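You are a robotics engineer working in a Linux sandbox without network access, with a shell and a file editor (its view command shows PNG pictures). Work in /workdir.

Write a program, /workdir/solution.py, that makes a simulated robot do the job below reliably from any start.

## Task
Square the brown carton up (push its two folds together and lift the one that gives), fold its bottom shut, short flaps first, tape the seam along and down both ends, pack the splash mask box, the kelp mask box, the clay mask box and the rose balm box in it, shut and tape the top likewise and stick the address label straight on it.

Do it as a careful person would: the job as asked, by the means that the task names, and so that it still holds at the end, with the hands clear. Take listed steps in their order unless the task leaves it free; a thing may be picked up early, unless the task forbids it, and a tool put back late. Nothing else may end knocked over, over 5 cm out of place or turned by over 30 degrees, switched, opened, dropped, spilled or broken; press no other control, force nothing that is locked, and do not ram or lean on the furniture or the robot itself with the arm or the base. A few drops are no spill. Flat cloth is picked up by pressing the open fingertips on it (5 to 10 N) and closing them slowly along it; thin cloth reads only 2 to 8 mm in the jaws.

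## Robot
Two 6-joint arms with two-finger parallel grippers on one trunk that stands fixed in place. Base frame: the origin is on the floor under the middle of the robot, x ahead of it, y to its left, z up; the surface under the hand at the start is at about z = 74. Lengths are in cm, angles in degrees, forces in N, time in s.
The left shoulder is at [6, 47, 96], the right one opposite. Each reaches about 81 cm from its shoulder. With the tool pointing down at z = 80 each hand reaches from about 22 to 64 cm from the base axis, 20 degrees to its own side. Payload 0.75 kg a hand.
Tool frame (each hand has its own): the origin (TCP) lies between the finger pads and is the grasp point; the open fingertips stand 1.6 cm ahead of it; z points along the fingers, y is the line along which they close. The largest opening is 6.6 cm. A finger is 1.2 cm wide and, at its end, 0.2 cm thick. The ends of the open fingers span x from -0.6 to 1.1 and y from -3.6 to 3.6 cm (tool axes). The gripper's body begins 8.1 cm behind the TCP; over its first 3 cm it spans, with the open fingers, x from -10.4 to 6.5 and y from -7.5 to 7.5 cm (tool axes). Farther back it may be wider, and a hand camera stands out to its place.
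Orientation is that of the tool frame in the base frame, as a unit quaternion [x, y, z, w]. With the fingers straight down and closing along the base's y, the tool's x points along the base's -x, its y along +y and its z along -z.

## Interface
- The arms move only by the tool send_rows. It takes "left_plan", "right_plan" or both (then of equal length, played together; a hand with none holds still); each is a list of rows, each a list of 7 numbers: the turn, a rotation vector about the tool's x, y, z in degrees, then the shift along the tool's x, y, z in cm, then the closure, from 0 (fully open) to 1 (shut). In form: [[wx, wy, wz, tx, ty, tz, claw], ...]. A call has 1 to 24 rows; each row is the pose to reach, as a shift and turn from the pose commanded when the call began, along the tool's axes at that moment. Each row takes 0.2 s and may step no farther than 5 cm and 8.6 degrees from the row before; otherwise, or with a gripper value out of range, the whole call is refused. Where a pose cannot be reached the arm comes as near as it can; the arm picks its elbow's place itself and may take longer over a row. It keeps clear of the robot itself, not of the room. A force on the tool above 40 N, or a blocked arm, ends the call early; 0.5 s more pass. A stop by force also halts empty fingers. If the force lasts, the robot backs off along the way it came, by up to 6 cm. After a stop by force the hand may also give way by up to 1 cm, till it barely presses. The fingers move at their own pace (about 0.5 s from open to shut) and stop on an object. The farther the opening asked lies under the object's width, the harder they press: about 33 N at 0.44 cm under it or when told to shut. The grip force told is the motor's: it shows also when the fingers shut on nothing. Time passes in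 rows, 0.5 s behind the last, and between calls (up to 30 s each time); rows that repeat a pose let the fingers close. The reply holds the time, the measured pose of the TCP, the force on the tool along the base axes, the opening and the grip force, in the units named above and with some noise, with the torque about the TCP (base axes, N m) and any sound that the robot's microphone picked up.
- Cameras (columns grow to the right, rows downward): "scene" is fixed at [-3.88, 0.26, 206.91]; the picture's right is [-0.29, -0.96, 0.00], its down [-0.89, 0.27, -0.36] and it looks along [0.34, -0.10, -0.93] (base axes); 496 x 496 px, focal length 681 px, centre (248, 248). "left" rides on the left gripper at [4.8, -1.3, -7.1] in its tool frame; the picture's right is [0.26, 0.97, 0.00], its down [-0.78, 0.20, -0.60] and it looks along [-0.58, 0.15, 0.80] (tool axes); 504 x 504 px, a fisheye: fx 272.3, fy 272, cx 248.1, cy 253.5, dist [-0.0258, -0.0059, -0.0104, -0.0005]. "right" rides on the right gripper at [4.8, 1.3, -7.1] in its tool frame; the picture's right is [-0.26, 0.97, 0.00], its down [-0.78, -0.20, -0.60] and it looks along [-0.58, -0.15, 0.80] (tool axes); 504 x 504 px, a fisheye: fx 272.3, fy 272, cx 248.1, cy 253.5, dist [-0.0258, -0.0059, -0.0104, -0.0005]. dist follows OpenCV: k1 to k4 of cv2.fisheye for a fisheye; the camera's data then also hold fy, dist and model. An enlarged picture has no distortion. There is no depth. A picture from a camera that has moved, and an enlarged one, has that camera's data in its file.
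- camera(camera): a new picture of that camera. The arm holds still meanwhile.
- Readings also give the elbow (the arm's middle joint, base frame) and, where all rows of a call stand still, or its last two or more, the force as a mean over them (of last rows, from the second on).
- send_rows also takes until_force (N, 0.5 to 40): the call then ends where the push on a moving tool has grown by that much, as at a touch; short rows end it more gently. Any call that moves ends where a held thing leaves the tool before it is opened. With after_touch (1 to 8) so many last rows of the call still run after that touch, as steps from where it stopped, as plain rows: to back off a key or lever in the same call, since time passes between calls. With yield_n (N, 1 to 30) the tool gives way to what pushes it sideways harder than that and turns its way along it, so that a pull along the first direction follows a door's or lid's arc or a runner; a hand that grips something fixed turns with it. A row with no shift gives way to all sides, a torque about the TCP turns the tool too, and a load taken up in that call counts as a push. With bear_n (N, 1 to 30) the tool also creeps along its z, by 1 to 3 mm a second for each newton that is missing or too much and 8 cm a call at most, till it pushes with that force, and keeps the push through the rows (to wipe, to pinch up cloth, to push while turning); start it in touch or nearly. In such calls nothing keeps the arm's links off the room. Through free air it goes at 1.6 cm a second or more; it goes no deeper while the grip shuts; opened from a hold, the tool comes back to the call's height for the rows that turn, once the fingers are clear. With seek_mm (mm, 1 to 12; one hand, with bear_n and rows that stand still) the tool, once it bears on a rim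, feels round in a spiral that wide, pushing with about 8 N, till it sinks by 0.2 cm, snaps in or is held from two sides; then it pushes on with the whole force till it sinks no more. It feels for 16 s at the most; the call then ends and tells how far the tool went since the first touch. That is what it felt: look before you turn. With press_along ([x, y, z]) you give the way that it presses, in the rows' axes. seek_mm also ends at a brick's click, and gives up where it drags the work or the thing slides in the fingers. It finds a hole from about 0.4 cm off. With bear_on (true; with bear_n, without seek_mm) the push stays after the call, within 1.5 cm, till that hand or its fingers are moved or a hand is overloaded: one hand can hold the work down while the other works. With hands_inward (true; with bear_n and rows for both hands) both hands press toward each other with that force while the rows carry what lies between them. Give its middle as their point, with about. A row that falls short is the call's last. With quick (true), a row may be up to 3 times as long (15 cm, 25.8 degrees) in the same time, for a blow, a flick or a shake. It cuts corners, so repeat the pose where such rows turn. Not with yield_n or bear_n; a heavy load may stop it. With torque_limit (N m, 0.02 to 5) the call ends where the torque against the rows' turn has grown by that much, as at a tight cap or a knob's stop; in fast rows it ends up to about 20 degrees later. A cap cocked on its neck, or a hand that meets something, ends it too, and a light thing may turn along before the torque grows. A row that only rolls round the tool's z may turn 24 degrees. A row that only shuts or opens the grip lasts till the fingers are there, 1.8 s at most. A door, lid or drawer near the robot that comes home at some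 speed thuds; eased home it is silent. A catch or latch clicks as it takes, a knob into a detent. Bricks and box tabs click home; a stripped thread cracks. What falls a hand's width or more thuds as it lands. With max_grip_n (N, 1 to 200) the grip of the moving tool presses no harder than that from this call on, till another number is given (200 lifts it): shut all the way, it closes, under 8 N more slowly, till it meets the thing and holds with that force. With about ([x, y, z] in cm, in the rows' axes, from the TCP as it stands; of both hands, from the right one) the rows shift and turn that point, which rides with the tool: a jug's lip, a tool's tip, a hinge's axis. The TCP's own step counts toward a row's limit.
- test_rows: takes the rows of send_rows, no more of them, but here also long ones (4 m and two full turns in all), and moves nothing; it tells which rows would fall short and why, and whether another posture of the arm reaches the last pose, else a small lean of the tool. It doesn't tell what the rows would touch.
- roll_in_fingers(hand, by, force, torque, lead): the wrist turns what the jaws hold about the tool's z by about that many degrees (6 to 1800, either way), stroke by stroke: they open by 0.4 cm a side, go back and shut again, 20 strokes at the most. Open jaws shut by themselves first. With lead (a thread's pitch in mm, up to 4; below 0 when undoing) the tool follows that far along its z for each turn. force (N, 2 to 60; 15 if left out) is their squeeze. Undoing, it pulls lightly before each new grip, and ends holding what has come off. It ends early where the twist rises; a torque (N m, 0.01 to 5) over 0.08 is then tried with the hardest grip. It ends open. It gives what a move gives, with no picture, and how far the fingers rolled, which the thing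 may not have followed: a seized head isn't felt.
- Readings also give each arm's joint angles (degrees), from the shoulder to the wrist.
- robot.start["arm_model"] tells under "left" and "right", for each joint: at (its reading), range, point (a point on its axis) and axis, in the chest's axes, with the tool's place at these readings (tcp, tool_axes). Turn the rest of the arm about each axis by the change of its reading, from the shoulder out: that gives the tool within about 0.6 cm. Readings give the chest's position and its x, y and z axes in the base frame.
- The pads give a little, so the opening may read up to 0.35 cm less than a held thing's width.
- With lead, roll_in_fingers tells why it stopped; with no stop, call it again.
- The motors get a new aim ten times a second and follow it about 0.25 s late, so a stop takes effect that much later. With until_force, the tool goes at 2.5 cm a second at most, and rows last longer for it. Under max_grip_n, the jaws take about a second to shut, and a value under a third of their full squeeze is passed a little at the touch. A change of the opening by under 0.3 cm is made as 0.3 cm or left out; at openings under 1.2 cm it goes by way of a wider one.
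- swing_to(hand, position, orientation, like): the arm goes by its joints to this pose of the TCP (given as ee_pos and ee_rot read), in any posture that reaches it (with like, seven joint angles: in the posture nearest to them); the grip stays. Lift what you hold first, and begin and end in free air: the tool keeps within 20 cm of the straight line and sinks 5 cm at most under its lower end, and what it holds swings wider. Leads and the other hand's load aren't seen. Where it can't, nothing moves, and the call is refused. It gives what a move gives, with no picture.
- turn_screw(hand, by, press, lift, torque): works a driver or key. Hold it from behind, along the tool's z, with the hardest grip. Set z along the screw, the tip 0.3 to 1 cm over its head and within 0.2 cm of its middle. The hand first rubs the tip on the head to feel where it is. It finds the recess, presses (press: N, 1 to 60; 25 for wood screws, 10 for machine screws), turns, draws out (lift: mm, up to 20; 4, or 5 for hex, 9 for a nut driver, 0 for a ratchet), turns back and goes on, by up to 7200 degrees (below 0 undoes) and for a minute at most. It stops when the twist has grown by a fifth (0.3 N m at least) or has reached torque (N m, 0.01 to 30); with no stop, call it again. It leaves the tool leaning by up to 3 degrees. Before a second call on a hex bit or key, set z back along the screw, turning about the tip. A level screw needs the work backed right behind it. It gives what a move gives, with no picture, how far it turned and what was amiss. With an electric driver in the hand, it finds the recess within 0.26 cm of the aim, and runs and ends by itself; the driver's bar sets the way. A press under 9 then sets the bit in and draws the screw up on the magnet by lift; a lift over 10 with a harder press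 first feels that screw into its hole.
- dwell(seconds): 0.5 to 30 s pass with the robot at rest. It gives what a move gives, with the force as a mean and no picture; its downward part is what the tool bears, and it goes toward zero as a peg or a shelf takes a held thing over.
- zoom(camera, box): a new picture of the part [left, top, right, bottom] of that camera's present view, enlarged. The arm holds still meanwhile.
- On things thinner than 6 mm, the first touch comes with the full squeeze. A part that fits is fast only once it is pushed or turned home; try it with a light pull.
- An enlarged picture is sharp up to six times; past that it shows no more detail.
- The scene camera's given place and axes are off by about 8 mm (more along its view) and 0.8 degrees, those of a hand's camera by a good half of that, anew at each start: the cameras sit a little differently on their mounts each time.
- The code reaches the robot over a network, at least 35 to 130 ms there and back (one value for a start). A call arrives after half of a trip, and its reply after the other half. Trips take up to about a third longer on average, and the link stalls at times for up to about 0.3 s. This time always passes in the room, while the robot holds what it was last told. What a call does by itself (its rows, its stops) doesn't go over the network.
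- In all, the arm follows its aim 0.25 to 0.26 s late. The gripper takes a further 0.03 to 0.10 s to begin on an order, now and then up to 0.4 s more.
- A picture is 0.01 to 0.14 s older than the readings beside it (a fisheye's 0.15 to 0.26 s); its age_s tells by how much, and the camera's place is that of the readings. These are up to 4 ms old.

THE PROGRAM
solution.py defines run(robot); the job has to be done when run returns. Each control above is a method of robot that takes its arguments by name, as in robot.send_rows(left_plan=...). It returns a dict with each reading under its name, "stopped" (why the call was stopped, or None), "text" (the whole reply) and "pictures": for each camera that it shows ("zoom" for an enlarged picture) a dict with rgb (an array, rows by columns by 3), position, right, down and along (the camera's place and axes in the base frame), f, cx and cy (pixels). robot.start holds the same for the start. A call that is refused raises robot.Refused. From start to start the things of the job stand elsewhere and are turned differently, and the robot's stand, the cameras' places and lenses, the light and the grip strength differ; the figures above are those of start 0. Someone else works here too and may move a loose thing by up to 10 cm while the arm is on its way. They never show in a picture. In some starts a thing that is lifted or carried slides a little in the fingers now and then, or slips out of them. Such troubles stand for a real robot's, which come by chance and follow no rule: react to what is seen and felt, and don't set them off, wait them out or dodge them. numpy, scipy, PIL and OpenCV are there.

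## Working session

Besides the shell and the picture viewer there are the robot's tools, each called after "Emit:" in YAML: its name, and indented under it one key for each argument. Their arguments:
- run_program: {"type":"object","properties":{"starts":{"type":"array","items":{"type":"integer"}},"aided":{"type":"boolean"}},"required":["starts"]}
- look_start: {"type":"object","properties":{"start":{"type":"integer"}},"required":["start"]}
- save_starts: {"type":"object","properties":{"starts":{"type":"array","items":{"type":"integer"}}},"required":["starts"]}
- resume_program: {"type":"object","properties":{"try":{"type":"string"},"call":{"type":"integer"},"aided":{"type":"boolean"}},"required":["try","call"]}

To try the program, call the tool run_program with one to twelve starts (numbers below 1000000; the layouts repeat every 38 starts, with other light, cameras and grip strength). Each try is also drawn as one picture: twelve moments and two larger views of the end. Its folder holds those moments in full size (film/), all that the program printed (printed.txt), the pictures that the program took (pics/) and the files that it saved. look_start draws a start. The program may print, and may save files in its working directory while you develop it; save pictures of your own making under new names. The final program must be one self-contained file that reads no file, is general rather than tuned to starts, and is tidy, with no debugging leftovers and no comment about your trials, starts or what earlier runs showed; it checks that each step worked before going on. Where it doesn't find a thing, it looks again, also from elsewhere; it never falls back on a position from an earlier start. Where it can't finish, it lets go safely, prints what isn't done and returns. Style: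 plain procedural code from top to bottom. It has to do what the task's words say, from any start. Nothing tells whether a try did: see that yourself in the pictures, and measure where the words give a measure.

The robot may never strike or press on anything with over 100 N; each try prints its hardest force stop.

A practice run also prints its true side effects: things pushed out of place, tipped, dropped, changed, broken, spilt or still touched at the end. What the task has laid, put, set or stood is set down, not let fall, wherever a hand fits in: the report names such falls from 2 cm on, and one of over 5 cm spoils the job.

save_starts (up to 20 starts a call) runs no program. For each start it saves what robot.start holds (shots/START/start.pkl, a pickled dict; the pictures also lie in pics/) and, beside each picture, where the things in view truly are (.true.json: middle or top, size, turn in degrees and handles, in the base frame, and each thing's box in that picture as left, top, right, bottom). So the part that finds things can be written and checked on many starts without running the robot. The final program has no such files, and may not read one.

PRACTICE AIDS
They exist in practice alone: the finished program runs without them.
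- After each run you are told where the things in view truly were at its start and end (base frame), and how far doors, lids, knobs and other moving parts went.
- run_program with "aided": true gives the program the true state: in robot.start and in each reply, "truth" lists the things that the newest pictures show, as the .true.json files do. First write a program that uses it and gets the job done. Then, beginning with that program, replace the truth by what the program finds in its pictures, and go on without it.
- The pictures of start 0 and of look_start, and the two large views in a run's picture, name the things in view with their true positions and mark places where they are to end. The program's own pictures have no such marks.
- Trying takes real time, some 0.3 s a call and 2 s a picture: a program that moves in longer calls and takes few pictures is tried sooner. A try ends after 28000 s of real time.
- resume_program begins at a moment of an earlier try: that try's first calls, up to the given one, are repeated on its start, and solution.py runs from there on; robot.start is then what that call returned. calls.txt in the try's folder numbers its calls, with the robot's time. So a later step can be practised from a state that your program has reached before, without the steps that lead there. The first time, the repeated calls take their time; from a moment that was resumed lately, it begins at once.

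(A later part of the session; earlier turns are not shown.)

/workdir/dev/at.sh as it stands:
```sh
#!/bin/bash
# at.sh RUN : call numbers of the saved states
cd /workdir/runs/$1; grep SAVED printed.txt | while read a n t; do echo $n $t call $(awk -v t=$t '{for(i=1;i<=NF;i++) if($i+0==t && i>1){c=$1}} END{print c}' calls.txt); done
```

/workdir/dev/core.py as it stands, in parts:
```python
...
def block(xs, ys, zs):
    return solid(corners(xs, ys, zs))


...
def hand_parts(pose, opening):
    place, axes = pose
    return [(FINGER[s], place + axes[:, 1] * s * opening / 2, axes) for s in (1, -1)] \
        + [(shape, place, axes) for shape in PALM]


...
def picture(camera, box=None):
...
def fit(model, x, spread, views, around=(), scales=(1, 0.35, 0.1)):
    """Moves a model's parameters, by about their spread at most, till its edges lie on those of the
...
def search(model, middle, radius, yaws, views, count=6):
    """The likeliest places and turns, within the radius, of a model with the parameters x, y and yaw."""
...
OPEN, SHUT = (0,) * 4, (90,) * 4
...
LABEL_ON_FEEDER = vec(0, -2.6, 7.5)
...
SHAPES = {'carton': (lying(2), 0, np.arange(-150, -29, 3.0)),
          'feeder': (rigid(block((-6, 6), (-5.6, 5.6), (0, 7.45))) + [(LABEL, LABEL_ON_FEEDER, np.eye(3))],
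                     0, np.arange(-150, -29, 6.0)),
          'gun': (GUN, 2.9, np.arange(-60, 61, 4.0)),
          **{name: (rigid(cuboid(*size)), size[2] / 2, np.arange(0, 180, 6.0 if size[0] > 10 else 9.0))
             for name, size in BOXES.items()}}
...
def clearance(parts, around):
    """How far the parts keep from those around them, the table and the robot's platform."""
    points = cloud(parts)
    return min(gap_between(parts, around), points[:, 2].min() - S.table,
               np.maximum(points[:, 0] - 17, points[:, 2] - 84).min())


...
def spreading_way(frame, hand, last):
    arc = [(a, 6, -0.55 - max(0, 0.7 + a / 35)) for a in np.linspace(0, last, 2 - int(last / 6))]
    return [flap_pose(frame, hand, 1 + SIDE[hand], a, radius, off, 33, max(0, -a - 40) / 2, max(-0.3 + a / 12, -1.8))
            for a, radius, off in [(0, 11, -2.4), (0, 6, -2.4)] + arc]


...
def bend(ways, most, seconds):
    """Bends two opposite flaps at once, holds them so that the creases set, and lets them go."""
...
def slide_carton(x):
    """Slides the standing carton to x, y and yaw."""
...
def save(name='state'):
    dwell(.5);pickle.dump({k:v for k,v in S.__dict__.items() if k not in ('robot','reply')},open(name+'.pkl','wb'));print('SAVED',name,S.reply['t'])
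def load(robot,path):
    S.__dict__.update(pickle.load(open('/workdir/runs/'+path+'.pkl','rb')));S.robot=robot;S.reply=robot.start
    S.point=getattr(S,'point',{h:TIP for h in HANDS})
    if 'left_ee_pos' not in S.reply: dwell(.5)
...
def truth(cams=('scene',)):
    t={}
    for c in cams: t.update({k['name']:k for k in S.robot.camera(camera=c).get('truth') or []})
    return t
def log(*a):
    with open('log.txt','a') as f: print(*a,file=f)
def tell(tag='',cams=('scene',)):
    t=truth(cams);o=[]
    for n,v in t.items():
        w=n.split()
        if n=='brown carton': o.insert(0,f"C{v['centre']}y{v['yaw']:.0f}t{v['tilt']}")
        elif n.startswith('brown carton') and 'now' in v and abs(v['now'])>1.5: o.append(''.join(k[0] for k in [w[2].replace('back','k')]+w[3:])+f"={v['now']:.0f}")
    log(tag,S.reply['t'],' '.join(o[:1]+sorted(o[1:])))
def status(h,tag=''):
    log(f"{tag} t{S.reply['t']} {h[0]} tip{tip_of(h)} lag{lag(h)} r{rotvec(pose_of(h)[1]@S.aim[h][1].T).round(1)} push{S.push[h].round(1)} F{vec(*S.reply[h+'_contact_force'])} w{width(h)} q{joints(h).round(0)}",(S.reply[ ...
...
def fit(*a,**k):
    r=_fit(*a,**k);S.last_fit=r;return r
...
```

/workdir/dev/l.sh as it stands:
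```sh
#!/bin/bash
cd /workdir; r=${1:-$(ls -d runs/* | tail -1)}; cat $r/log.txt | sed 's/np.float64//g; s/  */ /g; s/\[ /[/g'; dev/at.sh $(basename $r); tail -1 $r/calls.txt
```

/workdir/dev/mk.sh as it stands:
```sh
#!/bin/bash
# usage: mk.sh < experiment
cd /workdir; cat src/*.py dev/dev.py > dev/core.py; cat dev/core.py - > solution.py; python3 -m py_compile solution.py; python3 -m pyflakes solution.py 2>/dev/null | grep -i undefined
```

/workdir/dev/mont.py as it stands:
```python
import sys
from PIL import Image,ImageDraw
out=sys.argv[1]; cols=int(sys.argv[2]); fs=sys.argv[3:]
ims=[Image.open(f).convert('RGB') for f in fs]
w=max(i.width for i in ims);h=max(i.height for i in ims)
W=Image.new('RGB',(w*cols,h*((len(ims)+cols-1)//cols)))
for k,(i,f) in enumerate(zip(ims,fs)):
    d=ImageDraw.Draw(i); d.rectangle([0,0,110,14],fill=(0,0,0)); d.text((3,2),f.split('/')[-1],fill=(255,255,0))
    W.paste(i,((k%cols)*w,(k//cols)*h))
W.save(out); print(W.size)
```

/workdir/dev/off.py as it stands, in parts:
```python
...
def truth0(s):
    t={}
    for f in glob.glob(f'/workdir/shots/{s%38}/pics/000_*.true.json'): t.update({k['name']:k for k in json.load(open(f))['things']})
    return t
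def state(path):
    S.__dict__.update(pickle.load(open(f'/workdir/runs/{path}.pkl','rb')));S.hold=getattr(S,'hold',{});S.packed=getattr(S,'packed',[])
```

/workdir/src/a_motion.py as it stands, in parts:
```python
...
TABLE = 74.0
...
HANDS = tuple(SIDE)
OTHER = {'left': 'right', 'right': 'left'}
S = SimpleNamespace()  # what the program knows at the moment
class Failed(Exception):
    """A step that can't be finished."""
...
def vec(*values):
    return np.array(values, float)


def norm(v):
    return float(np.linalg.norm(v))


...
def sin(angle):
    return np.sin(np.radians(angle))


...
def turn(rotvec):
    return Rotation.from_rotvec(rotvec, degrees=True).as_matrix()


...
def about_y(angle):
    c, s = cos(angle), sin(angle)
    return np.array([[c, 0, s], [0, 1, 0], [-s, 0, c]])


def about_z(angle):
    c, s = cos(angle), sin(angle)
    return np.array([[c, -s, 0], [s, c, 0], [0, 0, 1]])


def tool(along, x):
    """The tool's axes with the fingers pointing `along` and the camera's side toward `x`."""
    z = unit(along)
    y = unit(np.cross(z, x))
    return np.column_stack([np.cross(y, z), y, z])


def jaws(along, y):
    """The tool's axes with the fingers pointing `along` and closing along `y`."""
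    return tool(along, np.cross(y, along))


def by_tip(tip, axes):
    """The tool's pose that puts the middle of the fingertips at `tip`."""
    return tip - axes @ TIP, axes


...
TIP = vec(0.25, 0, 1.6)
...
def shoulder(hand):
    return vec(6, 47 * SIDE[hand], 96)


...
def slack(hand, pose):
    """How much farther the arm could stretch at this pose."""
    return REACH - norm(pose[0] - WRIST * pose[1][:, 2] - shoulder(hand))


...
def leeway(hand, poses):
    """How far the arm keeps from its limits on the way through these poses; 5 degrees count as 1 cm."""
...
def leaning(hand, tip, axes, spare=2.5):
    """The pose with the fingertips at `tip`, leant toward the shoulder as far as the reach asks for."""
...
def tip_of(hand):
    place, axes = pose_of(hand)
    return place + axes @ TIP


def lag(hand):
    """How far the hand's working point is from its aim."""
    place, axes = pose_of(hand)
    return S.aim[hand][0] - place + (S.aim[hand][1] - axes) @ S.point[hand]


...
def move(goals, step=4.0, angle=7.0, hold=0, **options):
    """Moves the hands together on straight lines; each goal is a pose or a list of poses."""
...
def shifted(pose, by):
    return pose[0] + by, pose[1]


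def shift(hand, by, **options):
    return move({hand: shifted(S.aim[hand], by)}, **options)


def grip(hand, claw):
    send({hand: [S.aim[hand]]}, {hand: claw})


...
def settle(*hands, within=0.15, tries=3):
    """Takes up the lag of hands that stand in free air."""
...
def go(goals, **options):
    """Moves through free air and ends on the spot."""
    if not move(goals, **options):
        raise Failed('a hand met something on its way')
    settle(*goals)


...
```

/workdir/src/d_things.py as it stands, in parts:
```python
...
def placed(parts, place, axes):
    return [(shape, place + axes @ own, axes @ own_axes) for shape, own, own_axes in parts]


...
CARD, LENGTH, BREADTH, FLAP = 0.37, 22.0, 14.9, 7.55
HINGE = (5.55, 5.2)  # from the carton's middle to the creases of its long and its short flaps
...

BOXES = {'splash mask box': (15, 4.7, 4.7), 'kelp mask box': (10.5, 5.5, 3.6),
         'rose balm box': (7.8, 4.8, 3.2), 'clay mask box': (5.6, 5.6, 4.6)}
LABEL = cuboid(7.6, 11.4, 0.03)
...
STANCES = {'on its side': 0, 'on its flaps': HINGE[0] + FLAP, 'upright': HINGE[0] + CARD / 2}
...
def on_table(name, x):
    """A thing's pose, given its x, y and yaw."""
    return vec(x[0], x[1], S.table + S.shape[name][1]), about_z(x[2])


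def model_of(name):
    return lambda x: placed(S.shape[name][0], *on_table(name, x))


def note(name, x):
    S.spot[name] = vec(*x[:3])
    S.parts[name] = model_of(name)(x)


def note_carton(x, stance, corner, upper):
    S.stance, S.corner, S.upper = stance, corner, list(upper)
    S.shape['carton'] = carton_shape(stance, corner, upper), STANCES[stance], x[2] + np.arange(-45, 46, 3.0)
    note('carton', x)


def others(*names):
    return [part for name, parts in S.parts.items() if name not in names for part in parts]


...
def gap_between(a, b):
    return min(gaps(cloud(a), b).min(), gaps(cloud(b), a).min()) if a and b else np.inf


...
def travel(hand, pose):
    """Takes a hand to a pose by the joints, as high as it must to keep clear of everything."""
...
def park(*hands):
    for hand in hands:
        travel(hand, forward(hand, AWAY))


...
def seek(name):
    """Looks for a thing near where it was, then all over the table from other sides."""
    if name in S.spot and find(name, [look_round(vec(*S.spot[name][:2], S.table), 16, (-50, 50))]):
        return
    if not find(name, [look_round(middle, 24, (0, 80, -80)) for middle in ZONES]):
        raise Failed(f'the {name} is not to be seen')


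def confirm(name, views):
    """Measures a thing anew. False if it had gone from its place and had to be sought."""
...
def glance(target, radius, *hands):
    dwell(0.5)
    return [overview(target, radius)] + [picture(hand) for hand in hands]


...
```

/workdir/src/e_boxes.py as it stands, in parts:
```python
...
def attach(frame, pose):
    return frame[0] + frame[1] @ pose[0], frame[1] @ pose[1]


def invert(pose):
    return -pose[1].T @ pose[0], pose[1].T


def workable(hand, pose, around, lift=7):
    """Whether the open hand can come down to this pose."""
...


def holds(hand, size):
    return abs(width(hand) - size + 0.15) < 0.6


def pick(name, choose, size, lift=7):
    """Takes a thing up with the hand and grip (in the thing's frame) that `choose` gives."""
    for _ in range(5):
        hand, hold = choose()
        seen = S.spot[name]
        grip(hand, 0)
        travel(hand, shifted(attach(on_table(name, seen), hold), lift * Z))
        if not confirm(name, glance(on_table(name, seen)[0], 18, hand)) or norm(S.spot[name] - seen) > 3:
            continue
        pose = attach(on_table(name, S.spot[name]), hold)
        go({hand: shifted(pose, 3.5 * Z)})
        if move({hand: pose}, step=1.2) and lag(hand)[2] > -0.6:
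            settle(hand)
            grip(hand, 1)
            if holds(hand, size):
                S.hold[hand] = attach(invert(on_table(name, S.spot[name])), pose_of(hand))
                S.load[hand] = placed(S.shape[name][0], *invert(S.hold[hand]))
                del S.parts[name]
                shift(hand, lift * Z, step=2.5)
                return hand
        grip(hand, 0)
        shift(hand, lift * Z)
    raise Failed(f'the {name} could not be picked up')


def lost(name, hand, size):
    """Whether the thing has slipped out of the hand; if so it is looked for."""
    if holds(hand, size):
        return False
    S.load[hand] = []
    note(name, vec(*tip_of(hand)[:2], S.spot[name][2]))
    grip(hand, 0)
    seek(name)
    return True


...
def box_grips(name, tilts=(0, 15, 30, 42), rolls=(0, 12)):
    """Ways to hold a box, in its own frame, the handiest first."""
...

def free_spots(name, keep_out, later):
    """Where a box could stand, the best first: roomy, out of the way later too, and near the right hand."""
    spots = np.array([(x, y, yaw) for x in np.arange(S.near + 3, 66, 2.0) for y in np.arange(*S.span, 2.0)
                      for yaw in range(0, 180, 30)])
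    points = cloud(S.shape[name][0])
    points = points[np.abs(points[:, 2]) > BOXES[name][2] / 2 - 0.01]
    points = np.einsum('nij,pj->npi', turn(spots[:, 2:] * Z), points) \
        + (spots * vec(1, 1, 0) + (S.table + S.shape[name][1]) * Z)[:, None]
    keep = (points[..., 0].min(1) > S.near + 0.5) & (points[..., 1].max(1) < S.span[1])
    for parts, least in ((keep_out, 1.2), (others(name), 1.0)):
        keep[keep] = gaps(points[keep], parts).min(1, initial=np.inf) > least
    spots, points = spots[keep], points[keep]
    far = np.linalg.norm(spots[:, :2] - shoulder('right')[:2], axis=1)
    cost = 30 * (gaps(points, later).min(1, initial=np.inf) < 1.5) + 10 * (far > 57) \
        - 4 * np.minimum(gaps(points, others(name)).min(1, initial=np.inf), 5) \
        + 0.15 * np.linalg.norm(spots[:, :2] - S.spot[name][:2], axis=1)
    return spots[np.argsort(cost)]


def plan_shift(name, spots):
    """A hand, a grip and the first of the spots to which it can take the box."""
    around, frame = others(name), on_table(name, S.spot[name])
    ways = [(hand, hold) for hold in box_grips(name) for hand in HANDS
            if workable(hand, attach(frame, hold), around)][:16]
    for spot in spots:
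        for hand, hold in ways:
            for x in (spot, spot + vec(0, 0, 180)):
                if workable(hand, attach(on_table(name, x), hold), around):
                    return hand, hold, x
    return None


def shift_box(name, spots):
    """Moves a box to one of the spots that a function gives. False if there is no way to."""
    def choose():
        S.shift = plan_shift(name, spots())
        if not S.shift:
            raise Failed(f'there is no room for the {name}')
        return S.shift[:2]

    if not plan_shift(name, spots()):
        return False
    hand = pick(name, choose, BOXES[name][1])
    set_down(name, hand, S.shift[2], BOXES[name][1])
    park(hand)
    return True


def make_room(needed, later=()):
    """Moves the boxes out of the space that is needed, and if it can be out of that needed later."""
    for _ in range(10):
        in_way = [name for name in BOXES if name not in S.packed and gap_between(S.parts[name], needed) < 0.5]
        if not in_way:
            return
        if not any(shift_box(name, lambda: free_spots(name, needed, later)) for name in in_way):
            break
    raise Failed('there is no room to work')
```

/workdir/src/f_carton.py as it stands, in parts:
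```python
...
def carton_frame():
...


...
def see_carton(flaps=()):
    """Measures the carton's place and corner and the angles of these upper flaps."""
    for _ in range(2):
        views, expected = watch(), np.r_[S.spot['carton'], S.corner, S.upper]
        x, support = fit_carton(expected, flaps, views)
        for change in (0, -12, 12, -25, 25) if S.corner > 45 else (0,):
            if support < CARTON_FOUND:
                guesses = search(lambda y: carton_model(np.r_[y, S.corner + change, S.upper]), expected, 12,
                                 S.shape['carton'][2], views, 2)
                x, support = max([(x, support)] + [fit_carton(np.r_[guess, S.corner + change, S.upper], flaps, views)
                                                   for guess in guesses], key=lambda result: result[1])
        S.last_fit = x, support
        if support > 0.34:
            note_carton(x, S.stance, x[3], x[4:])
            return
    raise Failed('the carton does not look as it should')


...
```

```bash
cd /workdir; python3 - <<'E'
s=open('/workdir/src/e_boxes.py').read()
a=s.index("def pick(");b=s.index("def lost(")
s=s[:a]+'''def box_grips(name, tilts=(0, 15, 30, 42)):
    """Ways to hold a box, in its own frame, the handiest first."""
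    length, breadth, height = BOXES[name]
    return [by_tip((height / 2 - dip) * Z, about_z(yaw) @ about_y(tilt) @ tool(-Z, X))
            for dip in (2.2, 1.5) for tilt in sorted({*tilts, *(-vec(*tilts))}, key=abs)
            for yaw in range(0, 360, 90 if length == breadth else 180)]


def picking_pose(name, x, hand, hold):
    """The hand's pose on a box that stands at x, rolled if need be: the box then follows the jaws."""
    tip, (_, breadth, height) = hold[0] + hold[1] @ TIP, BOXES[name]
    dip, pivot = height / 2 - tip[2], np.cross(Z, hold[1][:, 1])
    for roll in (0, 8, -8, 16, -16, 24, -24):
        if breadth + dip * abs(sin(roll)) < 6.15 and dip - breadth / 2 * abs(sin(roll)) > 0.7:
            pose = attach(on_table(name, x), by_tip(tip - dip * sin(roll) / 2 * hold[1][:, 1], turn(roll * pivot) @ hold[1]))
            if workable(hand, pose, others(name)):
                return pose
    return None


def pick(name, hand, hold):
    """Takes a box up. False if it had moved or was missed."""
    seen = on_table(name, S.spot[name])
    pose = picking_pose(name, S.spot[name], hand, hold)
    park(OTHER[hand])
    grip(hand, 0)
    travel(hand, shifted(pose, 7 * Z))
    if not confirm(name, glance(seen[0], 18, hand)) or norm(S.spot[name][:2] - seen[0][:2]) > 1.5:
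        return False
    pose = attach(on_table(name, S.spot[name]), attach(invert(seen), pose))
    go({hand: shifted(pose, -3.5 * pose[1][:, 2])})
    if move({hand: pose}, step=1.2) and lag(hand)[2] > -0.6:
        settle(hand)
        grip(hand, 1)
        if holds(hand, BOXES[name][1]):
            S.hold[hand], S.load[hand] = hold, placed(S.shape[name][0], *invert(hold))
            del S.parts[name]
            shift(hand, 7 * Z, step=2.5)
            return True
    grip(hand, 0)
    shift(hand, 7 * Z)
    return False


def lost(name, hand):
    """Whether the box has slipped out of the hand; if so it is looked for."""
    if holds(hand, BOXES[name][1]):
        return False
    S.load[hand] = []
    note(name, vec(*tip_of(hand)[:2], S.spot[name][2]))
    grip(hand, 0)
    seek(name)
    return True


def set_down(name, hand, x):
    """Stands the held box on the table at x, y and yaw."""
    pose = attach(on_table(name, x), S.hold[hand])
    travel(hand, shifted(pose, 7 * Z))
    if lost(name, hand):
        return
    go({hand: shifted(pose, 2 * Z)})
    move({hand: shifted(pose, -0.2 * Z)}, step=0.8)
    S.load[hand] = []
    grip(hand, 0)
    shift(hand, 7 * Z)
    note(name, x)
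    confirm(name, glance(pose[0], 18, hand))


'''+s[s.index("def free_spots("):]
s=s.replace("the best first: roomy, out of the way later too, and near the right hand.","the best first: roomy, out of the way later too, and near a hand.")
s=s.replace("far = np.linalg.norm(spots[:, :2] - shoulder('right')[:2], axis=1)","far = np.min([np.linalg.norm(spots[:, :2] - shoulder(hand)[:2], axis=1) for hand in HANDS], axis=0)")
a=s.index("def plan_shift(");b=s.index("def make_room(")
s=s[:a]+'''def shift_box(name, spots):
    """Tries to move a box to the first of the spots that it can be taken to. False if there is none."""
    around = others(name)
    ways = [(hand, hold) for hold in box_grips(name) for hand in HANDS if picking_pose(name, S.spot[name], hand, hold)]
    for x in spots:
        for hand, hold in ways:
            if workable(hand, attach(on_table(name, x), hold), around):
                if pick(name, hand, hold):
                    set_down(name, hand, x)
                return True
    return False


'''+s[b:]
s=s.replace("for yaw in range(0, 180, 30)])\n    points = cloud","for yaw in range(0, 360, 30)])\n    points = cloud")
s=s.replace("shift_box(name, lambda: free_spots(name, needed, later))","shift_box(name, free_spots(name, needed, later))")
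open('/workdir/src/e_boxes.py','w').write(s)
s=open('/workdir/src/d_things.py').read()
s=s.replace("""BOXES = {'splash mask box': (15, 4.7, 4.7), 'kelp mask box': (10.5, 5.5, 3.6),
         'rose balm box': (7.8, 4.8, 3.2), 'clay mask box': (5.6, 5.6, 4.6)}""","""BOXES = {'splash mask box': (15, 4.7, 4.7), 'kelp mask box': (10.5, 5.5, 3.6),
         'clay mask box': (5.6, 5.6, 4.6), 'rose balm box': (7.8, 4.8, 3.2)}""")
open('/workdir/src/d_things.py','w').write(s)
E
cat > src/j_pack.py <<'E'


# ---------------------------------------------------------------- packing

FLOOR = 2 * CARD
THICK = [block((-size / 2, size / 2), (-5, CARD / 2), (-hinge, hinge)) for size, hinge in zip((LENGTH, BREADTH), HINGE)] * 2 \
    + [block((-size / 2, size / 2), (-5, CARD / 2), (0, FLAP)) for size in (LENGTH, BREADTH)] * 2


def in_carton(name):
    place, axes = carton_frame()
    return axes.T @ (on_table(name, S.spot[name])[0] - place)


def slots(name):
    """Places for a box: along and across the carton, the height it stands at, its turn and its roll on
    the way in. The first two go side by side on the floor, the others on top of them."""
    if not S.packed:
        return [(u, row * 4.7, FLOOR, 0, row * 20) for row in (1, -1) for u in (0, 1.5, -1.5)]
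    if len(S.packed) == 1:
        row = -np.sign(in_carton(S.packed[0])[1])
        return [(u, row * 3.4, FLOOR, 0, row * 16) for u in (0, 1.5, -1.5, 3, -3)]
    under = S.packed[-2]
    u, n, _ = in_carton(under)
    return [(u + along, np.sign(n) * min(abs(n), (BREADTH - BOXES[name][0]) / 2 - 0.7), FLOOR + BOXES[under][2], 90, 0)
            for along in (0, 1.5, -1.5, 3, -3)]


def packing_way(name, hand, slot, hold):
    """The hand's poses from over the carton down to the slot; a rolled box lands on its inner edge."""
    u, n, level, yaw, roll = slot
    edge = vec(0, np.sign(roll) * BOXES[name][1] / 2, BOXES[name][2] / 2)
    box = vec(u, n, level + 0.1 + abs(roll) / 50 - STANCES['upright'] + edge[2]) - edge + turn(roll * X) @ edge
    last = attach(carton_frame(), attach((box, turn(roll * X) @ about_z(yaw)), hold))
    tip = last[0] + last[1] @ TIP + 4.5 * carton_frame()[1] @ turn(roll * X) @ Z
    return [leaning(hand, tip + up * Z, last[1], 1) for up in (15.5 - level, 8 - level / 2, 0)] + [last]


def packing_room(name, way, hold):
    """How far the hand, opened a little, and the box keep from the carton and the boxes in it."""
    shell = [(shape, *part[1:]) for shape, part in zip(THICK, S.parts['carton'])]
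    boxes = [part for other in S.packed for part in S.parts[other]]
    return min(min(gap_between(hand_parts(pose, BOXES[name][1] + 0.5), shell + boxes) + 0.5,
                   gap_between(placed(S.shape[name][0], *attach(pose, invert(hold))), shell + boxes * (k < 3)))
               for k, pose in enumerate(way))


def packings(name, grips):
    """Those of the grips, each a hand and its hold, that get the box in, with their slots; the best first."""
    results = []
    for hand, hold in grips:
        ways = [(slot, packing_way(name, hand, slot, hold)) for slot in slots(name)]
        rooms = [(min(0.5, packing_room(name, way, hold)) - 0.01 * k, slot)
                 for k, (slot, way) in enumerate(ways) if slack(hand, way[-1]) > 0.6 and leeway(hand, way) > 0.5]
        if rooms and max(rooms)[0] > -0.5:
            results.append((max(rooms)[0] - 0.001 * len(results), hand, hold, max(rooms)[1]))
    return [result[1:] for result in sorted(results, key=lambda result: -result[0])]


def put_in(name, hand, slot):
    """Sets the held box into its slot."""
    way = packing_way(name, hand, slot, S.hold[hand])
    travel(hand, way[0])
    if lost(name, hand):
        return
    go({hand: way[1:3]}, step=2)
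    move({hand: way[3]}, step=0.8, hold=2)
    status(hand,'in');tell()
    S.load[hand] = []
    grip(hand, 1 - (BOXES[name][1] + 0.55) / 6.6)
    status(hand,'open')
    move({hand: way[2::-1]}, step=1.5)
    S.shape[name] = S.shape[name][0], slot[2] + BOXES[name][2] / 2, None
    note(name, vec(*attach(carton_frame(), (vec(*slot[:2], 0), np.eye(3)))[0][:2], S.spot['carton'][2] + slot[3]))
    S.packed.append(name)
    see_carton(flaps=(0, 2))
    views = glance(carton_frame()[0], 16)
    x, support = fit(model_of(name), S.spot[name], (1, 1, 5), views + S.views, others(name))
    log('packed', name, slot, 'expected', S.spot[name], 'seen', x, '%.2f' % support, truth().get(name, {}).get('centre'))
    if support > 0.3:
        note(name, x)


def pack(name):
    """Packs a box; one that stands badly for that is first moved to a better spot."""
    for _ in range(8):
        options = packings(name, [(hand, hold) for hold in box_grips(name, (0, 8)) for hand in HANDS])

        def choice(x):
            return next((option for option in options if picking_pose(name, x, *option[:2])), None)

        best = choice(S.spot[name])
        log('pack', name, len(options), best and (best[0], best[2]))
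        if not best:
            if not shift_box(name, filter(choice, free_spots(name, S.parts['carton'], ()))):
                break
        elif pick(name, *best[:2]):
            put_in(name, best[0], best[2])
            if name in S.packed:
                return
    raise Failed(f'the {name} could not be packed')
E
python3 - <<'E'
s=open('/workdir/src/f_carton.py').read()
s=s.replace("        S.last_fit = x, support\n","        S.last_fit, S.views = (x, support), views\n")
open('/workdir/src/f_carton.py','w').write(s)
E
dev/mk.sh <<'E'
def run(robot):
    load(robot,'091_start24/over')
    slide_carton(vec(40,-2,-25));S.views=None;save('atP')
    bend({hand: spreading_way(carton_frame(), hand, -72) for hand in HANDS}, 14, 30)
    S.upper=[-40,0,-40,0];note_carton(S.spot['carton'],'upright',S.corner,S.upper)
    see_carton(flaps=range(4));S.views=None;save('spread')
    for name in BOXES:
        pack(name);S.views=None;save(name[:4])
E
```

```text
(no output)
```

Emit:
resume_program:
  try: "091_start24"
  call: 638
  aided: true

```text
start 24: the program crashed; ended at 1040 s after 99 calls; force stops 0; side effects: none; picture: runs/092_start24/film.png
truly, at the start (base frame, cm): brown carton middle [46.2, -3.3, 74.2], turned -90.0 degrees; splash mask box middle [47.6, 17.2, 76.3], turned 78.0 degrees; brown carton inside top [41.2, -3.3, 81.8], turned -90.0 degrees; kelp mask box middle [65.0, 14.0, 75.8], turned 129.0 degrees; clay mask box middle [46.6, 33.3, 76.3], turned -170.0 degrees; rose balm box middle [32.3, 23.3, 75.6], turned 86.0 degrees; address label middle [57.7, 27.8, 81.5], turned -90.0 degrees; brown carton front bottom flap middle [36.8, -3.3, 74.2], turned to 0.0 degrees (shut 90.0, open 0.0); brown carton back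 bottom flap middle [36.8, -18.2, 75.1], turned to 0.0 degrees (shut 90.0, open 0.0); brown carton left bottom flap middle [37.2, 0.3, 74.8], turned to 0.0 degrees (shut 90.0, open 0.0); brown carton back wall middle [46.2, -18.2, 75.1], turned to 178.0 degrees (shut 90.0, open 0.0); brown carton left wall middle [46.2, 0.3, 74.8], turned to 2.0 degrees (shut 90.0, open 0.0); label feeder middle [60.3, 27.7, 77.7], turned -90.0 degrees; small pink bowl middle [38.2, 51.7, 75.8], turned -90.0 degrees; brown carton front top flap middle [55.6, -3.3, 74.2], turned to 0.0 degrees (shut 90.0, open 0.0); brown carton left top flap middle [55.2, 0.3, 74.8], turned to 0.0 degrees (shut 90.0, open 0.0)
truly, at the end (base frame, cm): brown carton middle [35.7, -9.1, 79.7], turned 147.0 degrees; splash mask box middle [42.0, 1.2, 77.1], turned -30.0 degrees; brown carton inside top [39.9, -2.6, 74.8], turned 147.0 degrees; kelp mask box middle [65.0, 14.0, 75.8], turned 129.0 degrees; clay mask box middle [46.6, 33.3, 76.3], turned -170.0 degrees; rose balm box middle [32.3, 23.3, 75.6], turned 86.0 degrees; address label middle [57.7, 27.8, 81.5], turned -90.0 degrees; brown carton front top flap middle [34.3, -11.2, 88.2], turned to -41.0 degrees (shut 90.0, open 0.0); brown carton right top flap middle [30.3, 3.6, 88.7], turned to 0.0 degrees (shut 90.0, open 0.0); brown carton back top flap middle [45.1, 6.5, 87.9], turned to -46.6 degrees (shut 90.0, open 0.0); brown carton right wall middle [30.3, 3.7, 79.7], turned to 87.4 degrees (shut 90.0, open 0.0); brown carton left top flap middle [49.0, -8.6, 88.7], turned to -0.0 degrees (shut 90.0, open 0.0); brown carton back wall middle [43.6, 4.2, 79.7], turned to 92.6 degrees (shut 90.0, open 0.0); brown carton right bottom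 flap middle [33.5, 1.7, 74.5], turned to 89.7 degrees (shut 90.0, open 0.0); brown carton front bottom flap middle [37.8, -5.9, 74.2], turned to 90.0 degrees (shut 90.0, open 0.0); brown carton left wall middle [49.0, -8.6, 79.7], turned to 87.4 degrees (shut 90.0, open 0.0)
truly, parts that move: brown carton front bottom flap turns from 90 (shut) to 0 (open) degrees: 0 at the start, 0 to 90.3 on the way, 90 at the end; brown carton back bottom flap turns from 90 (shut) to 0 (open) degrees: 0 at the start, 0 to 90.3 on the way, 90 at the end; brown carton left bottom flap turns from 90 (shut) to 0 (open) degrees: 0 at the start, 0 to 91.4 on the way, 89.7 at the end; brown carton back wall turns from 90 (shut) to 0 (open) degrees: 178 at the start, 92.6 to 178 on the way, 92.6 at the end; brown carton left wall turns from 90 (shut) to 0 (open) degrees: 2 at the start, 2 to 87.4 on the way, 87.4 at the end; brown carton front top flap turns from 90 (shut) to 0 (open) degrees: 0 at the start, -70.9 to 1.1 on the way, -41 at the end; brown carton left top flap turns from 90 (shut) to 0 (open) degrees: 0 at the start, 0 to 0 on the way, -0 at the end; brown carton right bottom flap turns from 90 (shut) to 0 (open) degrees: 91.4 at the start, 89.7 to 91.4 on the way, 89.7 at the end
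SAVED atP 915.0
SAVED spread 988.7
SAVED spla 1040.0
Traceback (most recent call last):
  File "solution.py", line 1777, in run
    pack(name);S.views=None;save(name[:4])
    ~~~~^^^^^^
  File "solution.py", line 1710, in pack
    raise Failed(f'the {name} could not be packed')
<run_path>.Failed: the kelp mask box could not be packed
```

```bash
cd /workdir; dev/l.sh | cut -c1-200
```

```text
slide room 3.0 [0.49 15.93 0. ]
0 span -0.2 [-0.46 -0.3 0.22] [-0.43 0.35 0.01]
 895.3 C[41.9, -12.5, 79.7]y178t90 fbf=90 kbf=90 kw=93 lbf=90 lw=87 rbf=90
2 span -0.1 [-0.43 -0.26 0.06] [-0.06 0.38 0.21]
 898.3 C[37.2, -8.9, 79.7]y155t89 fbf=90 kbf=90 kw=93 lbf=90 lw=87 rbf=90
see 913.0 [39.74 -1.99 -25.23] corner 92.5 [1. -0. -0. 2.] 0.58
 true 913.0 C[37.1, -8.9, 79.7]y155t90 fbf=90 kbf=90 kw=93 rbf=90 rw=87
bent t941.1 l tip[47.17 9.41 87.34] lag[-0.19 -0.25 0.02] r[-0.8 0. 0.7] push[3.8 -3.7 -10.7] F[1.9 -0.2 5.8] w0.0 q[41. 24. 98. 13. 21. 10.] 
 t941.1 r tip[32.58 -13.46 87.37] lag[-0.08 0.32 -0.02] r[-0.4 -0.8 0.3] push[-1.1 -0.5 -8. ] F[2.2 0.4 5.7] w0.0 q[34. 24. 99. 39. 68. 36.] 
 941.1 C[35.8, -9.0, 79.7]y147t90 fbf=90 ftf=-71 kbf=90 ktf=-76 kw=93 lw=87 rw=87
see 986.1 [39.47 -2.49 -33.66] corner 92.7 [-43. -0. -47. 0.] 0.61
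 true 986.1 C[35.7, -9.1, 79.7]y147t90 fbf=90 ftf=-41 ktf=-47 kw=93 lw=87 rbf=90 rw=87
pack splash mask box 22 ('left', (0, 4.7, 0.74, 0, 20))
confirm 1001.8 splash True [37.95 32.02 120.04] d [-0.06 -0.05 0.21] 0.69
in t1022.5 l tip[41.69 0.31 79.09] lag[-0.3 0.08 -0.35] r[-0.7 -0.2 0.5] push[0. 0. 0.] F[-1.2 2.1 -1.2] w4.64 q[60. 62. 38. -21. 81. 29.] 
 1022.5 C[35.7, -9.1, 79.7]y147t90 fbf=90 kbf=90 ktf=-47 kw=93 lbf=90 lw=87 rbf=90 rw=87
open t1024.0 l tip[41.69 0.45 79.12] lag[-0.31 -0.06 -0.38] r[-0.4 -0.3 0.5] push[0. 0. 0.] F[-2.5 3.6 0.3] w5.26 q[60. 62. 38. -22. 82. 29.] 
see 1036.4 [39.46 -2.53 -33.54] corner 92.5 [-42. -0. -48. 0.] 0.60
 true 1036.4 C[35.7, -9.1, 79.7]y147t90 fbf=90 ftf=-41 ktf=-47 kw=93 lw=87 rbf=90 rw=87
packed splash mask box (0, 4.7, 0.74, 0, 20) expected [42.07 1.42 -33.66] seen [41.82 1.03 -30.67] 0.80 [42.0, 1.2, 77.1]
pack kelp mask box 13 None
atP 915.0 call 664
spread 988.7 call 701
spla 1040.0 call 737
737 1040.0 s dwell
```

```bash
cd /workdir; cat > /tmp/r5.py <<'E'
exec(open('/workdir/dev/off.py').read())
state('092_start24/spla');S.reply={'left_width':0,'right_width':0}
name='kelp mask box';F=on_table(name,S.spot[name])
for hold in box_grips(name,(0,15,30,42,50)):
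    p=attach(F,hold)
    if slack('left',p)>-3: print(p[1][:,2],p[1][:,0],'slack %.1f'%slack('left',p),'lee %.1f'%leeway('left',[shifted(p,7*Z),p]),'clear %.1f'%clearance(hand_parts(p,6.4),others(name)),'%.1f'%clearance(hand_parts(p,6.4),[]),picking_pose(name,S.spot[name],'left',hold) is not None)
sp=free_spots(name,S.parts['carton'],());print(len(sp),sp[:5],S.span,S.near)
E
python3 /tmp/r5.py; python3 dev/mont.py view/a.png 2 $(ls runs/092_start24/pics/*.png | tail -4)
```

```text
[ 0.16 -0.21 -0.97] [-0.59  0.77 -0.26] slack -2.3 lee -2.6 clear 0.6 0.9 False
[ 0.16 -0.21 -0.97] [ 0.59 -0.77  0.26] slack -1.8 lee -2.2 clear 0.4 0.9 False
[ 0.31 -0.4  -0.87] [ 0.53 -0.69  0.5 ] slack 2.8 lee 1.2 clear -3.1 0.7 False
[ 0.31 -0.4  -0.87] [-0.53  0.69 -0.5 ] slack 2.4 lee 1.1 clear -1.7 0.7 False
[ 0.41 -0.53 -0.74] [-0.45  0.59 -0.67] slack 5.5 lee 2.1 clear -2.9 0.5 False
[ 0.41 -0.53 -0.74] [ 0.45 -0.59  0.67] slack 5.8 lee 2.2 clear -3.0 0.5 False
[ 0.47 -0.61 -0.64] [ 0.39 -0.51  0.77] slack 7.4 lee 2.3 clear -2.3 -0.6 False
[ 0.47 -0.61 -0.64] [-0.39  0.51 -0.77] slack 7.1 lee 2.3 clear -3.7 0.5 False
[ 0.16 -0.21 -0.97] [-0.59  0.77 -0.26] slack -2.3 lee -2.7 clear 1.1 1.6 False
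[ 0.16 -0.21 -0.97] [ 0.59 -0.77  0.26] slack -1.8 lee -2.3 clear 0.8 1.6 False
[ 0.31 -0.4  -0.87] [ 0.53 -0.69  0.5 ] slack 2.8 lee 1.4 clear -2.4 1.4 False
[ 0.31 -0.4  -0.87] [-0.53  0.69 -0.5 ] slack 2.4 lee 1.2 clear -1.0 1.4 False
[ 0.41 -0.53 -0.74] [-0.45  0.59 -0.67] slack 5.6 lee 2.3 clear -2.3 1.2 False
[ 0.41 -0.53 -0.74] [ 0.45 -0.59  0.67] slack 5.9 lee 2.4 clear -3.0 1.2 False
[ 0.47 -0.61 -0.64] [ 0.39 -0.51  0.77] slack 7.4 lee 2.4 clear -2.9 0.1 False
[ 0.47 -0.61 -0.64] [-0.39  0.51 -0.77] slack 7.2 lee 2.4 clear -3.2 1.2 False
3380 [[ 50.    12.07 330.  ]
 [ 50.    12.07 150.  ]
 [ 50.    12.07   0.  ]
 [ 50.    12.07 180.  ]
 [ 48.    14.07 330.  ]] (np.float64(-49.93151703586429), np.float64(40.28921528976406)) 26.996388426300875
(1008, 1008)
```

View /workdir/view/a.png

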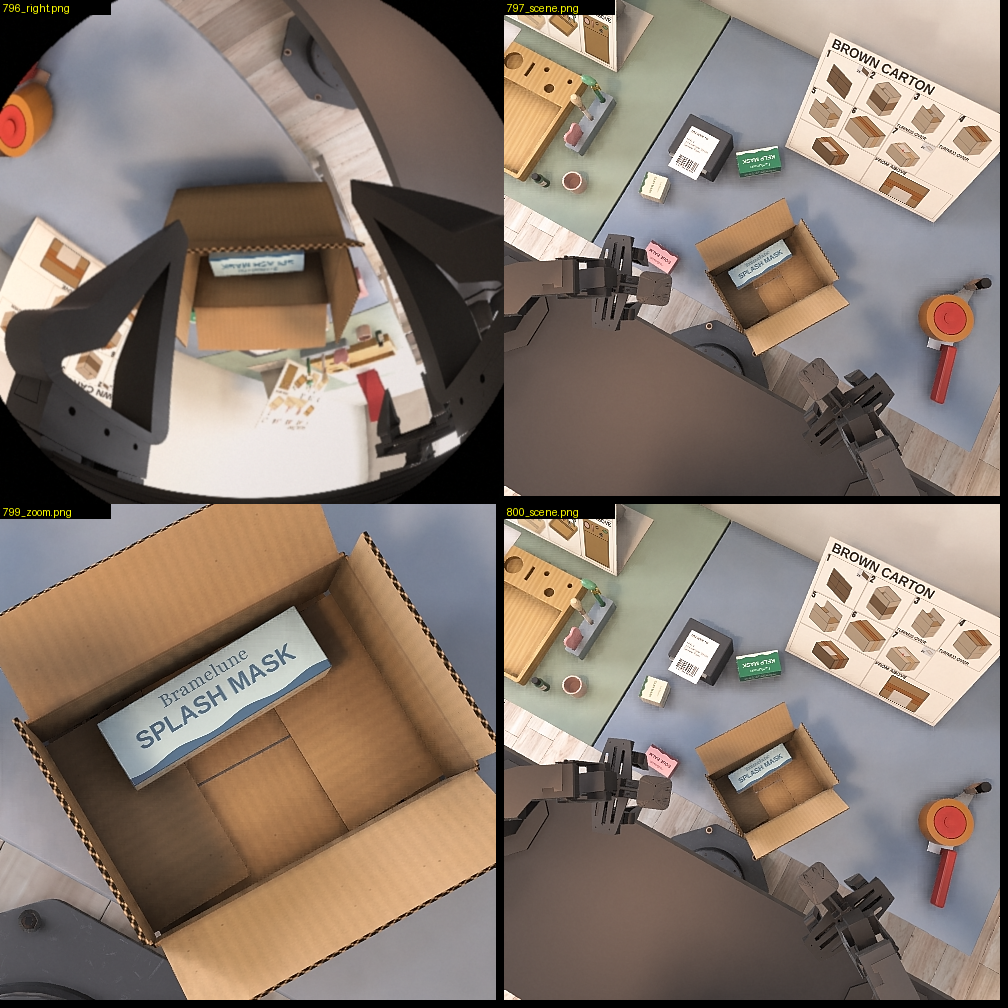

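```bash
cd /workdir; cat >> dev/off.py <<'E'
def layout(s):
    """sets S up from the truth of a start"""
    t=truth0(s);S.table=TABLE;S.shape=dict(SHAPES);S.spot={};S.parts={};S.packed=[];S.hold={};S.load={h:[] for h in HANDS}
    S.reply={'left_width':6.6,'right_width':6.6}
    g=lambda n:vec(*t[n]['centre'][:2],t[n]['yaw'])
    for n in BOXES: note(n,g(n))
    note('feeder',g('label feeder'))
    if 'red tape gun' in t:
        x=g('red tape gun');note('gun',vec(*(x[:2]+(about_z(x[2])@vec(3.15,.77,0))[:2]),x[2]))
    note_carton(g('brown carton'),'on its side',2,OPEN)
    return t
E
cat > /tmp/r6.py <<'E'
exec(open('/workdir/dev/off.py').read())
def box_grips(name,tilts,offs):
    length, breadth, height = BOXES[name]
    return [by_tip(about_z(yaw)@vec(o*(length/2-1.6),0,height / 2 - dip), about_z(yaw) @ about_y(tilt) @ tool(-Z, X))
            for dip in (2.2, 1.5) for o in offs for tilt in sorted({*tilts, *(-vec(*tilts))}, key=abs)
            for yaw in range(0, 360, 90 if length == breadth else 180)]
for s in range(38):
    t=layout(s);row=[]
    for n in BOXES:
        d=min(norm(S.spot[n][:2]-shoulder(h)[:2]) for h in HANDS)
        keep=dict(S.parts)
        def ok(tilts,offs):
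            return any(picking_pose(n,S.spot[n],h,g) for g in box_grips(n,tilts,offs) for h in HANDS if slack(h,attach(on_table(n,S.spot[n]),g))>-9)
        r='A' if ok((0,8),(0,)) else 'B' if ok((15,22,30,38,45),(0,)) else 'C' if ok((0,8,15,22,30,38,45),(1,-1,.5,-.5)) else None
        if not r:
            S.parts={k:v for k,v in keep.items() if k not in BOXES or k==n}
            r='D' if ok((0,8,15,22,30,38,45),(0,1,-1,.5,-.5)) else 'XX'
        S.parts=keep
        row.append('%s %2.0f (%3.0f,%3.0f)'%(r.ljust(2),d,*S.spot[n][:2]))
    print(s,*row,'| C',S.spot['carton'].round(),'F',S.spot['feeder'].round(),'G',S.spot.get('gun',vec(0)).round(),sep='  ')
E
time python3 /tmp/r6.py | sed 's/\. /  /g; s/\.\]/]/g; s/   */  /g'
```

```text
0  A  53 ( 35, -3)  B  66 ( 61,-10)  A  48 ( 35,  9)  A  35 ( 31, 23)  | C  [ 37  -20  -78]  F  [  56  14  -104]  G  [0]Traceback (most recent call last):
  File "/tmp/r6.py", line 8, in <module>
    t=layout(s);row=[]
  File "<string>", line 40, in layout
  File "<string>", line 38, in <lambda>
KeyError: 'label feeder'

real	0m0.332s
user	0m0.486s
sys	0m0.048s
```

```bash
cd /workdir; python3 - <<'E'
exec(open('/workdir/dev/off.py').read())
import collections
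c=collections.Counter()
for s in range(38):
    t=truth0(s);miss=[n for n in list(BOXES)+['label feeder','red tape gun','brown carton','address label'] if n not in t]
    if miss: print(s,miss,end='; ')
    c.update(n for n in t if 'carton' not in n)
print(c)
E
ls shots | wc -l; ls shots | tr '\n' ' '; sed -n 1,23p dev/lay.py
```

```text
0 ['red tape gun']; 1 ['label feeder', 'red tape gun']; 2 ['red tape gun']; 3 ['red tape gun']; 4 ['red tape gun']; 5 ['red tape gun']; 6 ['label feeder', 'red tape gun', 'brown carton']; 7 ['red tape gun']; 8 ['red tape gun']; 9 ['red tape gun']; 10 ['red tape gun']; 11 ['red tape gun']; 12 ['label feeder', 'red tape gun', 'brown carton']; 13 ['red tape gun']; 14 ['red tape gun']; 15 ['red tape gun']; 17 ['red tape gun']; 18 ['red tape gun']; 19 ['red tape gun']; 20 ['label feeder', 'red tape gun']; 21 ['red tape gun', 'brown carton']; 22 ['red tape gun', 'brown carton']; 23 ['label feeder', 'red tape gun']; 24 ['red tape gun']; 25 ['label feeder', 'red tape gun']; 26 ['red tape gun']; 27 ['red tape gun', 'brown carton']; 28 ['red tape gun']; 29 ['label feeder', 'red tape gun', 'brown carton']; 30 ['red tape gun']; 31 ['red tape gun']; 32 ['red tape gun']; 33 ['red tape gun']; 34 ['red tape gun', 'brown carton']; 35 ['label feeder', 'red tape gun']; 36 ['red tape gun', 'brown carton']; 37 ['red tape gun']; Counter({'splash mask box': 38, 'kelp mask box': 38, 'clay mask box': 38, 'rose balm box': 38, 'address label': 38, 'label feeder': 30, 'small pink bowl': 15, 'bamboo tray': 4, 'white clay brush': 4, 'pink massage stone': 4, 'kelp oil vial': 3, 'red tape gun': 1, 'jade face roller': 1, 'drying stand': 1})
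38
0 1 10 11 12 13 14 15 16 17 18 19 2 20 21 22 23 24 25 26 27 28 29 3 30 31 32 33 34 35 36 37 4 5 6 7 8 9 import sys,json,glob
sys.path.insert(0,'/workdir/dev')
from lib import *
W=np.full((5*300,8*250,3),255,np.uint8)
for s in range(38):
    t={}
    for f in glob.glob(f'/workdir/shots/{s}/pics/000_*.true.json'):
        for k in json.load(open(f))['things']: t[k['name']]=k
    ox,oy=(s%8)*250,(s//8)*300
    px=lambda p:(int(ox+105-p[1]*2.1),int(oy+280-p[0]*3*0.7-40))
    def rect(c,yaw,a0,a1,b,col):
        u=azel(yaw,0)[:2];v=V(-u[1],u[0]);c=V(*c[:2])
        cv2.fillPoly(W,[np.array([px(c+u*a+v*k*b) for a,k in ((a0,1),(a1,1),(a1,-1),(a0,-1))])],col)
    for h in (47,-47): cv2.circle(W[oy:oy+300,ox:ox+250],tuple(np.subtract(px((6,h)),(ox,oy)).tolist()),int(60*2.1),(200,200,200))
    cv2.putText(W,str(s),(ox+5,oy+60),0,.6,(0,0,0))
    c=t.get('brown carton')
    if c: rect(c['centre'],c['yaw'],-11,25.9,12.95,(90,150,200))
    for n,col in (('splash mask box',(230,180,90)),('kelp mask box',(40,140,40)),('clay mask box',(120,220,230)),('rose balm box',(180,130,250)),('label feeder',(50,50,50)),('red tape gun',(0,0,220))):
        if n in t: k=t[n];rect(k['centre'],k['yaw'],-k['size'][0]/2,k['size'][0]/2,k['size'][1]/2,col)
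    if 'small pink bowl' in t: y=t['small pink bowl']['centre'];cv2.line(W,px((y[0]-11.2,y[1]-11.7)),px((80,y[1]-11.7)),(0,160,0));cv2.line(W,px((y[0]-11.2,y[1]-11.7)),px((y[0]-11.2,-60)),(0,160,0))
    cv2.circle(W,px((46,-3)),2,(0,0,255),-1)
    f=t.get('label feeder');print(s,c and (c['centre'][:2],c['yaw']),'F',f and (f['centre'][:2],f['yaw']),[n.split()[0] for n in ('splash mask box','kelp mask box','clay mask box','rose balm box') if n not in t])
cv2.imwrite('/workdir/view/a.png',np.vstack([W[i*300+40:i*300+230] for i in range(5)]))
```

```bash
cd /workdir; cat > /tmp/mklay.py <<'E'
exec(open('/workdir/dev/off.py').read())
from PIL import Image
out={}
for s in range(38):
    t=truth0(s);g=lambda n:vec(*t[n]['centre'][:2],t[n]['yaw']);L={n:g(n) for n in BOXES}
    if 'label feeder' in t: L['feeder']=g('label feeder')
    else: x=g('address label');L['feeder']=vec(*(x[:2]-(about_z(x[2])@LABEL_ON_FEEDER)[:2]),x[2])
    if 'brown carton' in t: L['carton']=g('brown carton')
    else:
        c={n:k for n,k in t.items() if 'carton' in n}
        offs={'brown carton back wall':(14.9,0),'brown carton left wall':(-3.55,0),'brown carton back top flap':(14.9,9.35),'brown carton back bottom flap':(14.9,-9.35),'brown carton left top flap':(-3.55,9),'brown carton left bottom flap':(-3.55,-9),'brown carton front top flap':(0,9.35),'brown carton front bottom flap':(0,-9.35),'brown carton inside top':(0,-5),'brown carton right wall':(18.45,0),'brown carton right top flap':(18.45,9),'brown carton right bottom flap':(18.45,-9)}
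        from scipy.optimize import least_squares
        ns=[n for n in c if n in offs]
        r=least_squares(lambda x:np.concatenate([x[:2]+(about_z(x[2])@vec(*offs[n],0))[:2]-c[n]['centre'][:2] for n in ns]),[45,-15,-85]);L['carton']=r.x;print(s,len(ns),r.x,r.cost)
    st=pickle.load(open(f'/workdir/shots/{s}/start.pkl','rb'));d=st['pictures']['scene']
    S.zero={h:np.zeros(6) for h in HANDS};S.mount={c:np.zeros(6) for c in HANDS+('scene',)};S.reply=st
    S.robot=SimpleNamespace(camera=lambda camera:st);v=picture('scene')
    S.table=TABLE;S.shape=dict(SHAPES);S.spot={};S.parts={}
    for n,x in L.items(): note(n,x)
    rim = block((0, 0.01), (-65, 10), (-0.01, 0))
    res=[fit(lambda x: [(rim, vec(x[0], 0, S.table), about_z(x[1]))], (x, 0), (1, 1),[v], others(), (1, 0.2)) for x in (22,27,32)]
    near=(22,27,32)[int(np.argmax([r[1] for r in res]))]
    gs=[fit(model_of('gun'),x,(.5,.5,4),[v],others(),(1,.2)) for x in search(model_of('gun'),vec(52,-58,74),22,SHAPES['gun'][2],[v])]
    x,sup=max(gs,key=lambda r:r[1])
    L['gun']=x if sup>.4 else vec(L['carton'][0]+5,max(-70,L['carton'][1]-41),0)
    out[s]=(L,near);print(s,near,np.round([r[1] for r in res],1),L['carton'].round(),L['gun'].round(),'%.2f'%sup)
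pickle.dump(out,open('/workdir/dev/layouts.pkl','wb'))
E
python3 /tmp/mklay.py 2>&1 | sed 's/\. /  /g; s/\.\]/]/g; s/   */ /g' | paste - - 
```

```text
0 22 [0.7 0.2 0.4] [ 37 -20 -78] [ 42 -61 0] 0.39	1 27 [0.1 0.8 0.1] [ 47 -12 -111] [ 55 -50 12] 0.65
2 22 [0.8 0.4 0.1] [ 41 -8 -90] [ 46 -49 0] 0.35	3 22 [0.8 0.2 0.2] [ 41 -12 -101] [ 48 -50 1] 0.56
4 27 [0.2 0.7 0 ] [ 46 -23 -90] [ 51 -64 0] 0.23	5 22 [0.8 0.1 0.4] [ 46 -20 -88] [ 47 -56 6] 0.65
6 8 [ 42.62 -25.52 -94.2 ] 0.007326321934766606	6 22 [0.7 0.5 0.1] [ 43 -26 -94] [ 57 -68 56] 0.43
7 27 [0.2 0.8 0.2] [ 45 -8 -78] [ 53 -41 -60] 0.45	8 27 [0.3 0.8 0.2] [ 48 -16 -70] [ 63 -52 18] 0.70
9 27 [0.2 0.8 0.2] [ 45 -33 -79] [ 50 -70 0] 0.37	10 27 [0.1 0.8 0 ] [ 52 -25 -72] [ 63 -61 -16] 0.50
11 22 [0.8 0.4 0 ] [ 41 -9 -103] [ 51 -51 11] 0.76	12 7 [ 47.67 -14.8 -103.29] 0.01485017189303668
12 32 [0.6 0.3 0.8] [ 48 -15 -103] [ 64 -51 8] 0.72	13 27 [0.3 0.7 0.4] [ 41 -7 -69] [ 58 -42 9] 0.65
14 27 [0.4 0.7 0 ] [ 45 -6 -74] [ 61 -40 31] 0.68	15 22 [0.9 0 0.1] [ 40 -10 -53] [ 62 -49 -11] 0.70
16 22 [0.8 0.1 0.2] [ 40 -21 -94] [ 49 -56 12] 0.43	17 22 [0.8 0.6 0 ] [ 41 -8 -90] [ 46 -48 8] 0.60
18 22 [0.8 0.1 0 ] [ 40 -18 -100] [ 54 -62 -10] 0.64	19 22 [0.6 0.2 0.1] [ 35 -9 -66] [ 50 -46 20] 0.60
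20 27 [0.5 0.8 0.8] [ 54 -20 -81] [ 54 -58 -28] 0.69	21 8 [ 51.2 -18.28 -90 ] 0.007343750000000467
21 32 [0.2 0.1 0.6] [ 51 -18 -90] [ 57 -57 6] 0.61	22 8 [ 55.59 -19.09 -95.64] 0.014784166215742155
22 27 [0.3 0.7 0.2] [ 56 -19 -96] [ 51 -57 56] 0.64	23 27 [0.1 0.7 0 ] [ 45 -10 -74] [ 54 -45 22] 0.69
24 27 [0.3 0.7 0.2] [ 46 -3 -90] [ 52 -42 10] 0.69	25 27 [0.2 0.8 0.2] [ 45 -14 -83] [ 56 -50 -2] 0.69
26 22 [0.6 0.1 0.2] [ 40 -14 -88] [ 44 -55 0] 0.38	27 8 [ 47.33 -7.19 -107.34] 0.018610003834520814
27 27 [0.2 0.7 0.1] [ 47 -7 -107] [ 64 -51 16] 0.72	28 27 [0.2 0.6 0.2] [ 44 -16 -103] [ 60 -46 -50] 0.64
29 6 [ 38.45 -29.91 -68.57] 0.003725744494387924	29 22 [0.9 0.6 0.2] [ 38 -30 -69] [ 43 -70 0] 0.40
30 22 [0.7 0.1 0.2] [ 35 -17 -91] [ 56 -60 14] 0.73	31 22 [0.8 0.2 0.2] [ 42 -10 -85] [ 46 -40 24] 0.74
32 22 [0.9 0.1 0.1] [ 42 -12 -76] [ 57 -50 -9] 0.74	33 27 [0.2 0.7 0 ] [ 44 -7 -86] [ 53 -41 10] 0.69
34 8 [ 47.93 -21.47 -107.18] 0.010933552258469722	34 22 [0.7 0.1 0.1] [ 48 -21 -107] [ 55 -61 16] 0.67
35 22 [0.8 0.4 0.3] [ 43 -21 -85] [ 50 -62 -44] 0.75	36 5 [ 46.18 -23.27 -90.01] 0.0029906538402959836
36 27 [0.2 0.6 0.4] [ 46 -23 -90] [ 52 -62 10] 0.70	37 32 [0.2 0.2 0.7] [ 52 -25 -76] [ 62 -64 -1] 0.73
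```

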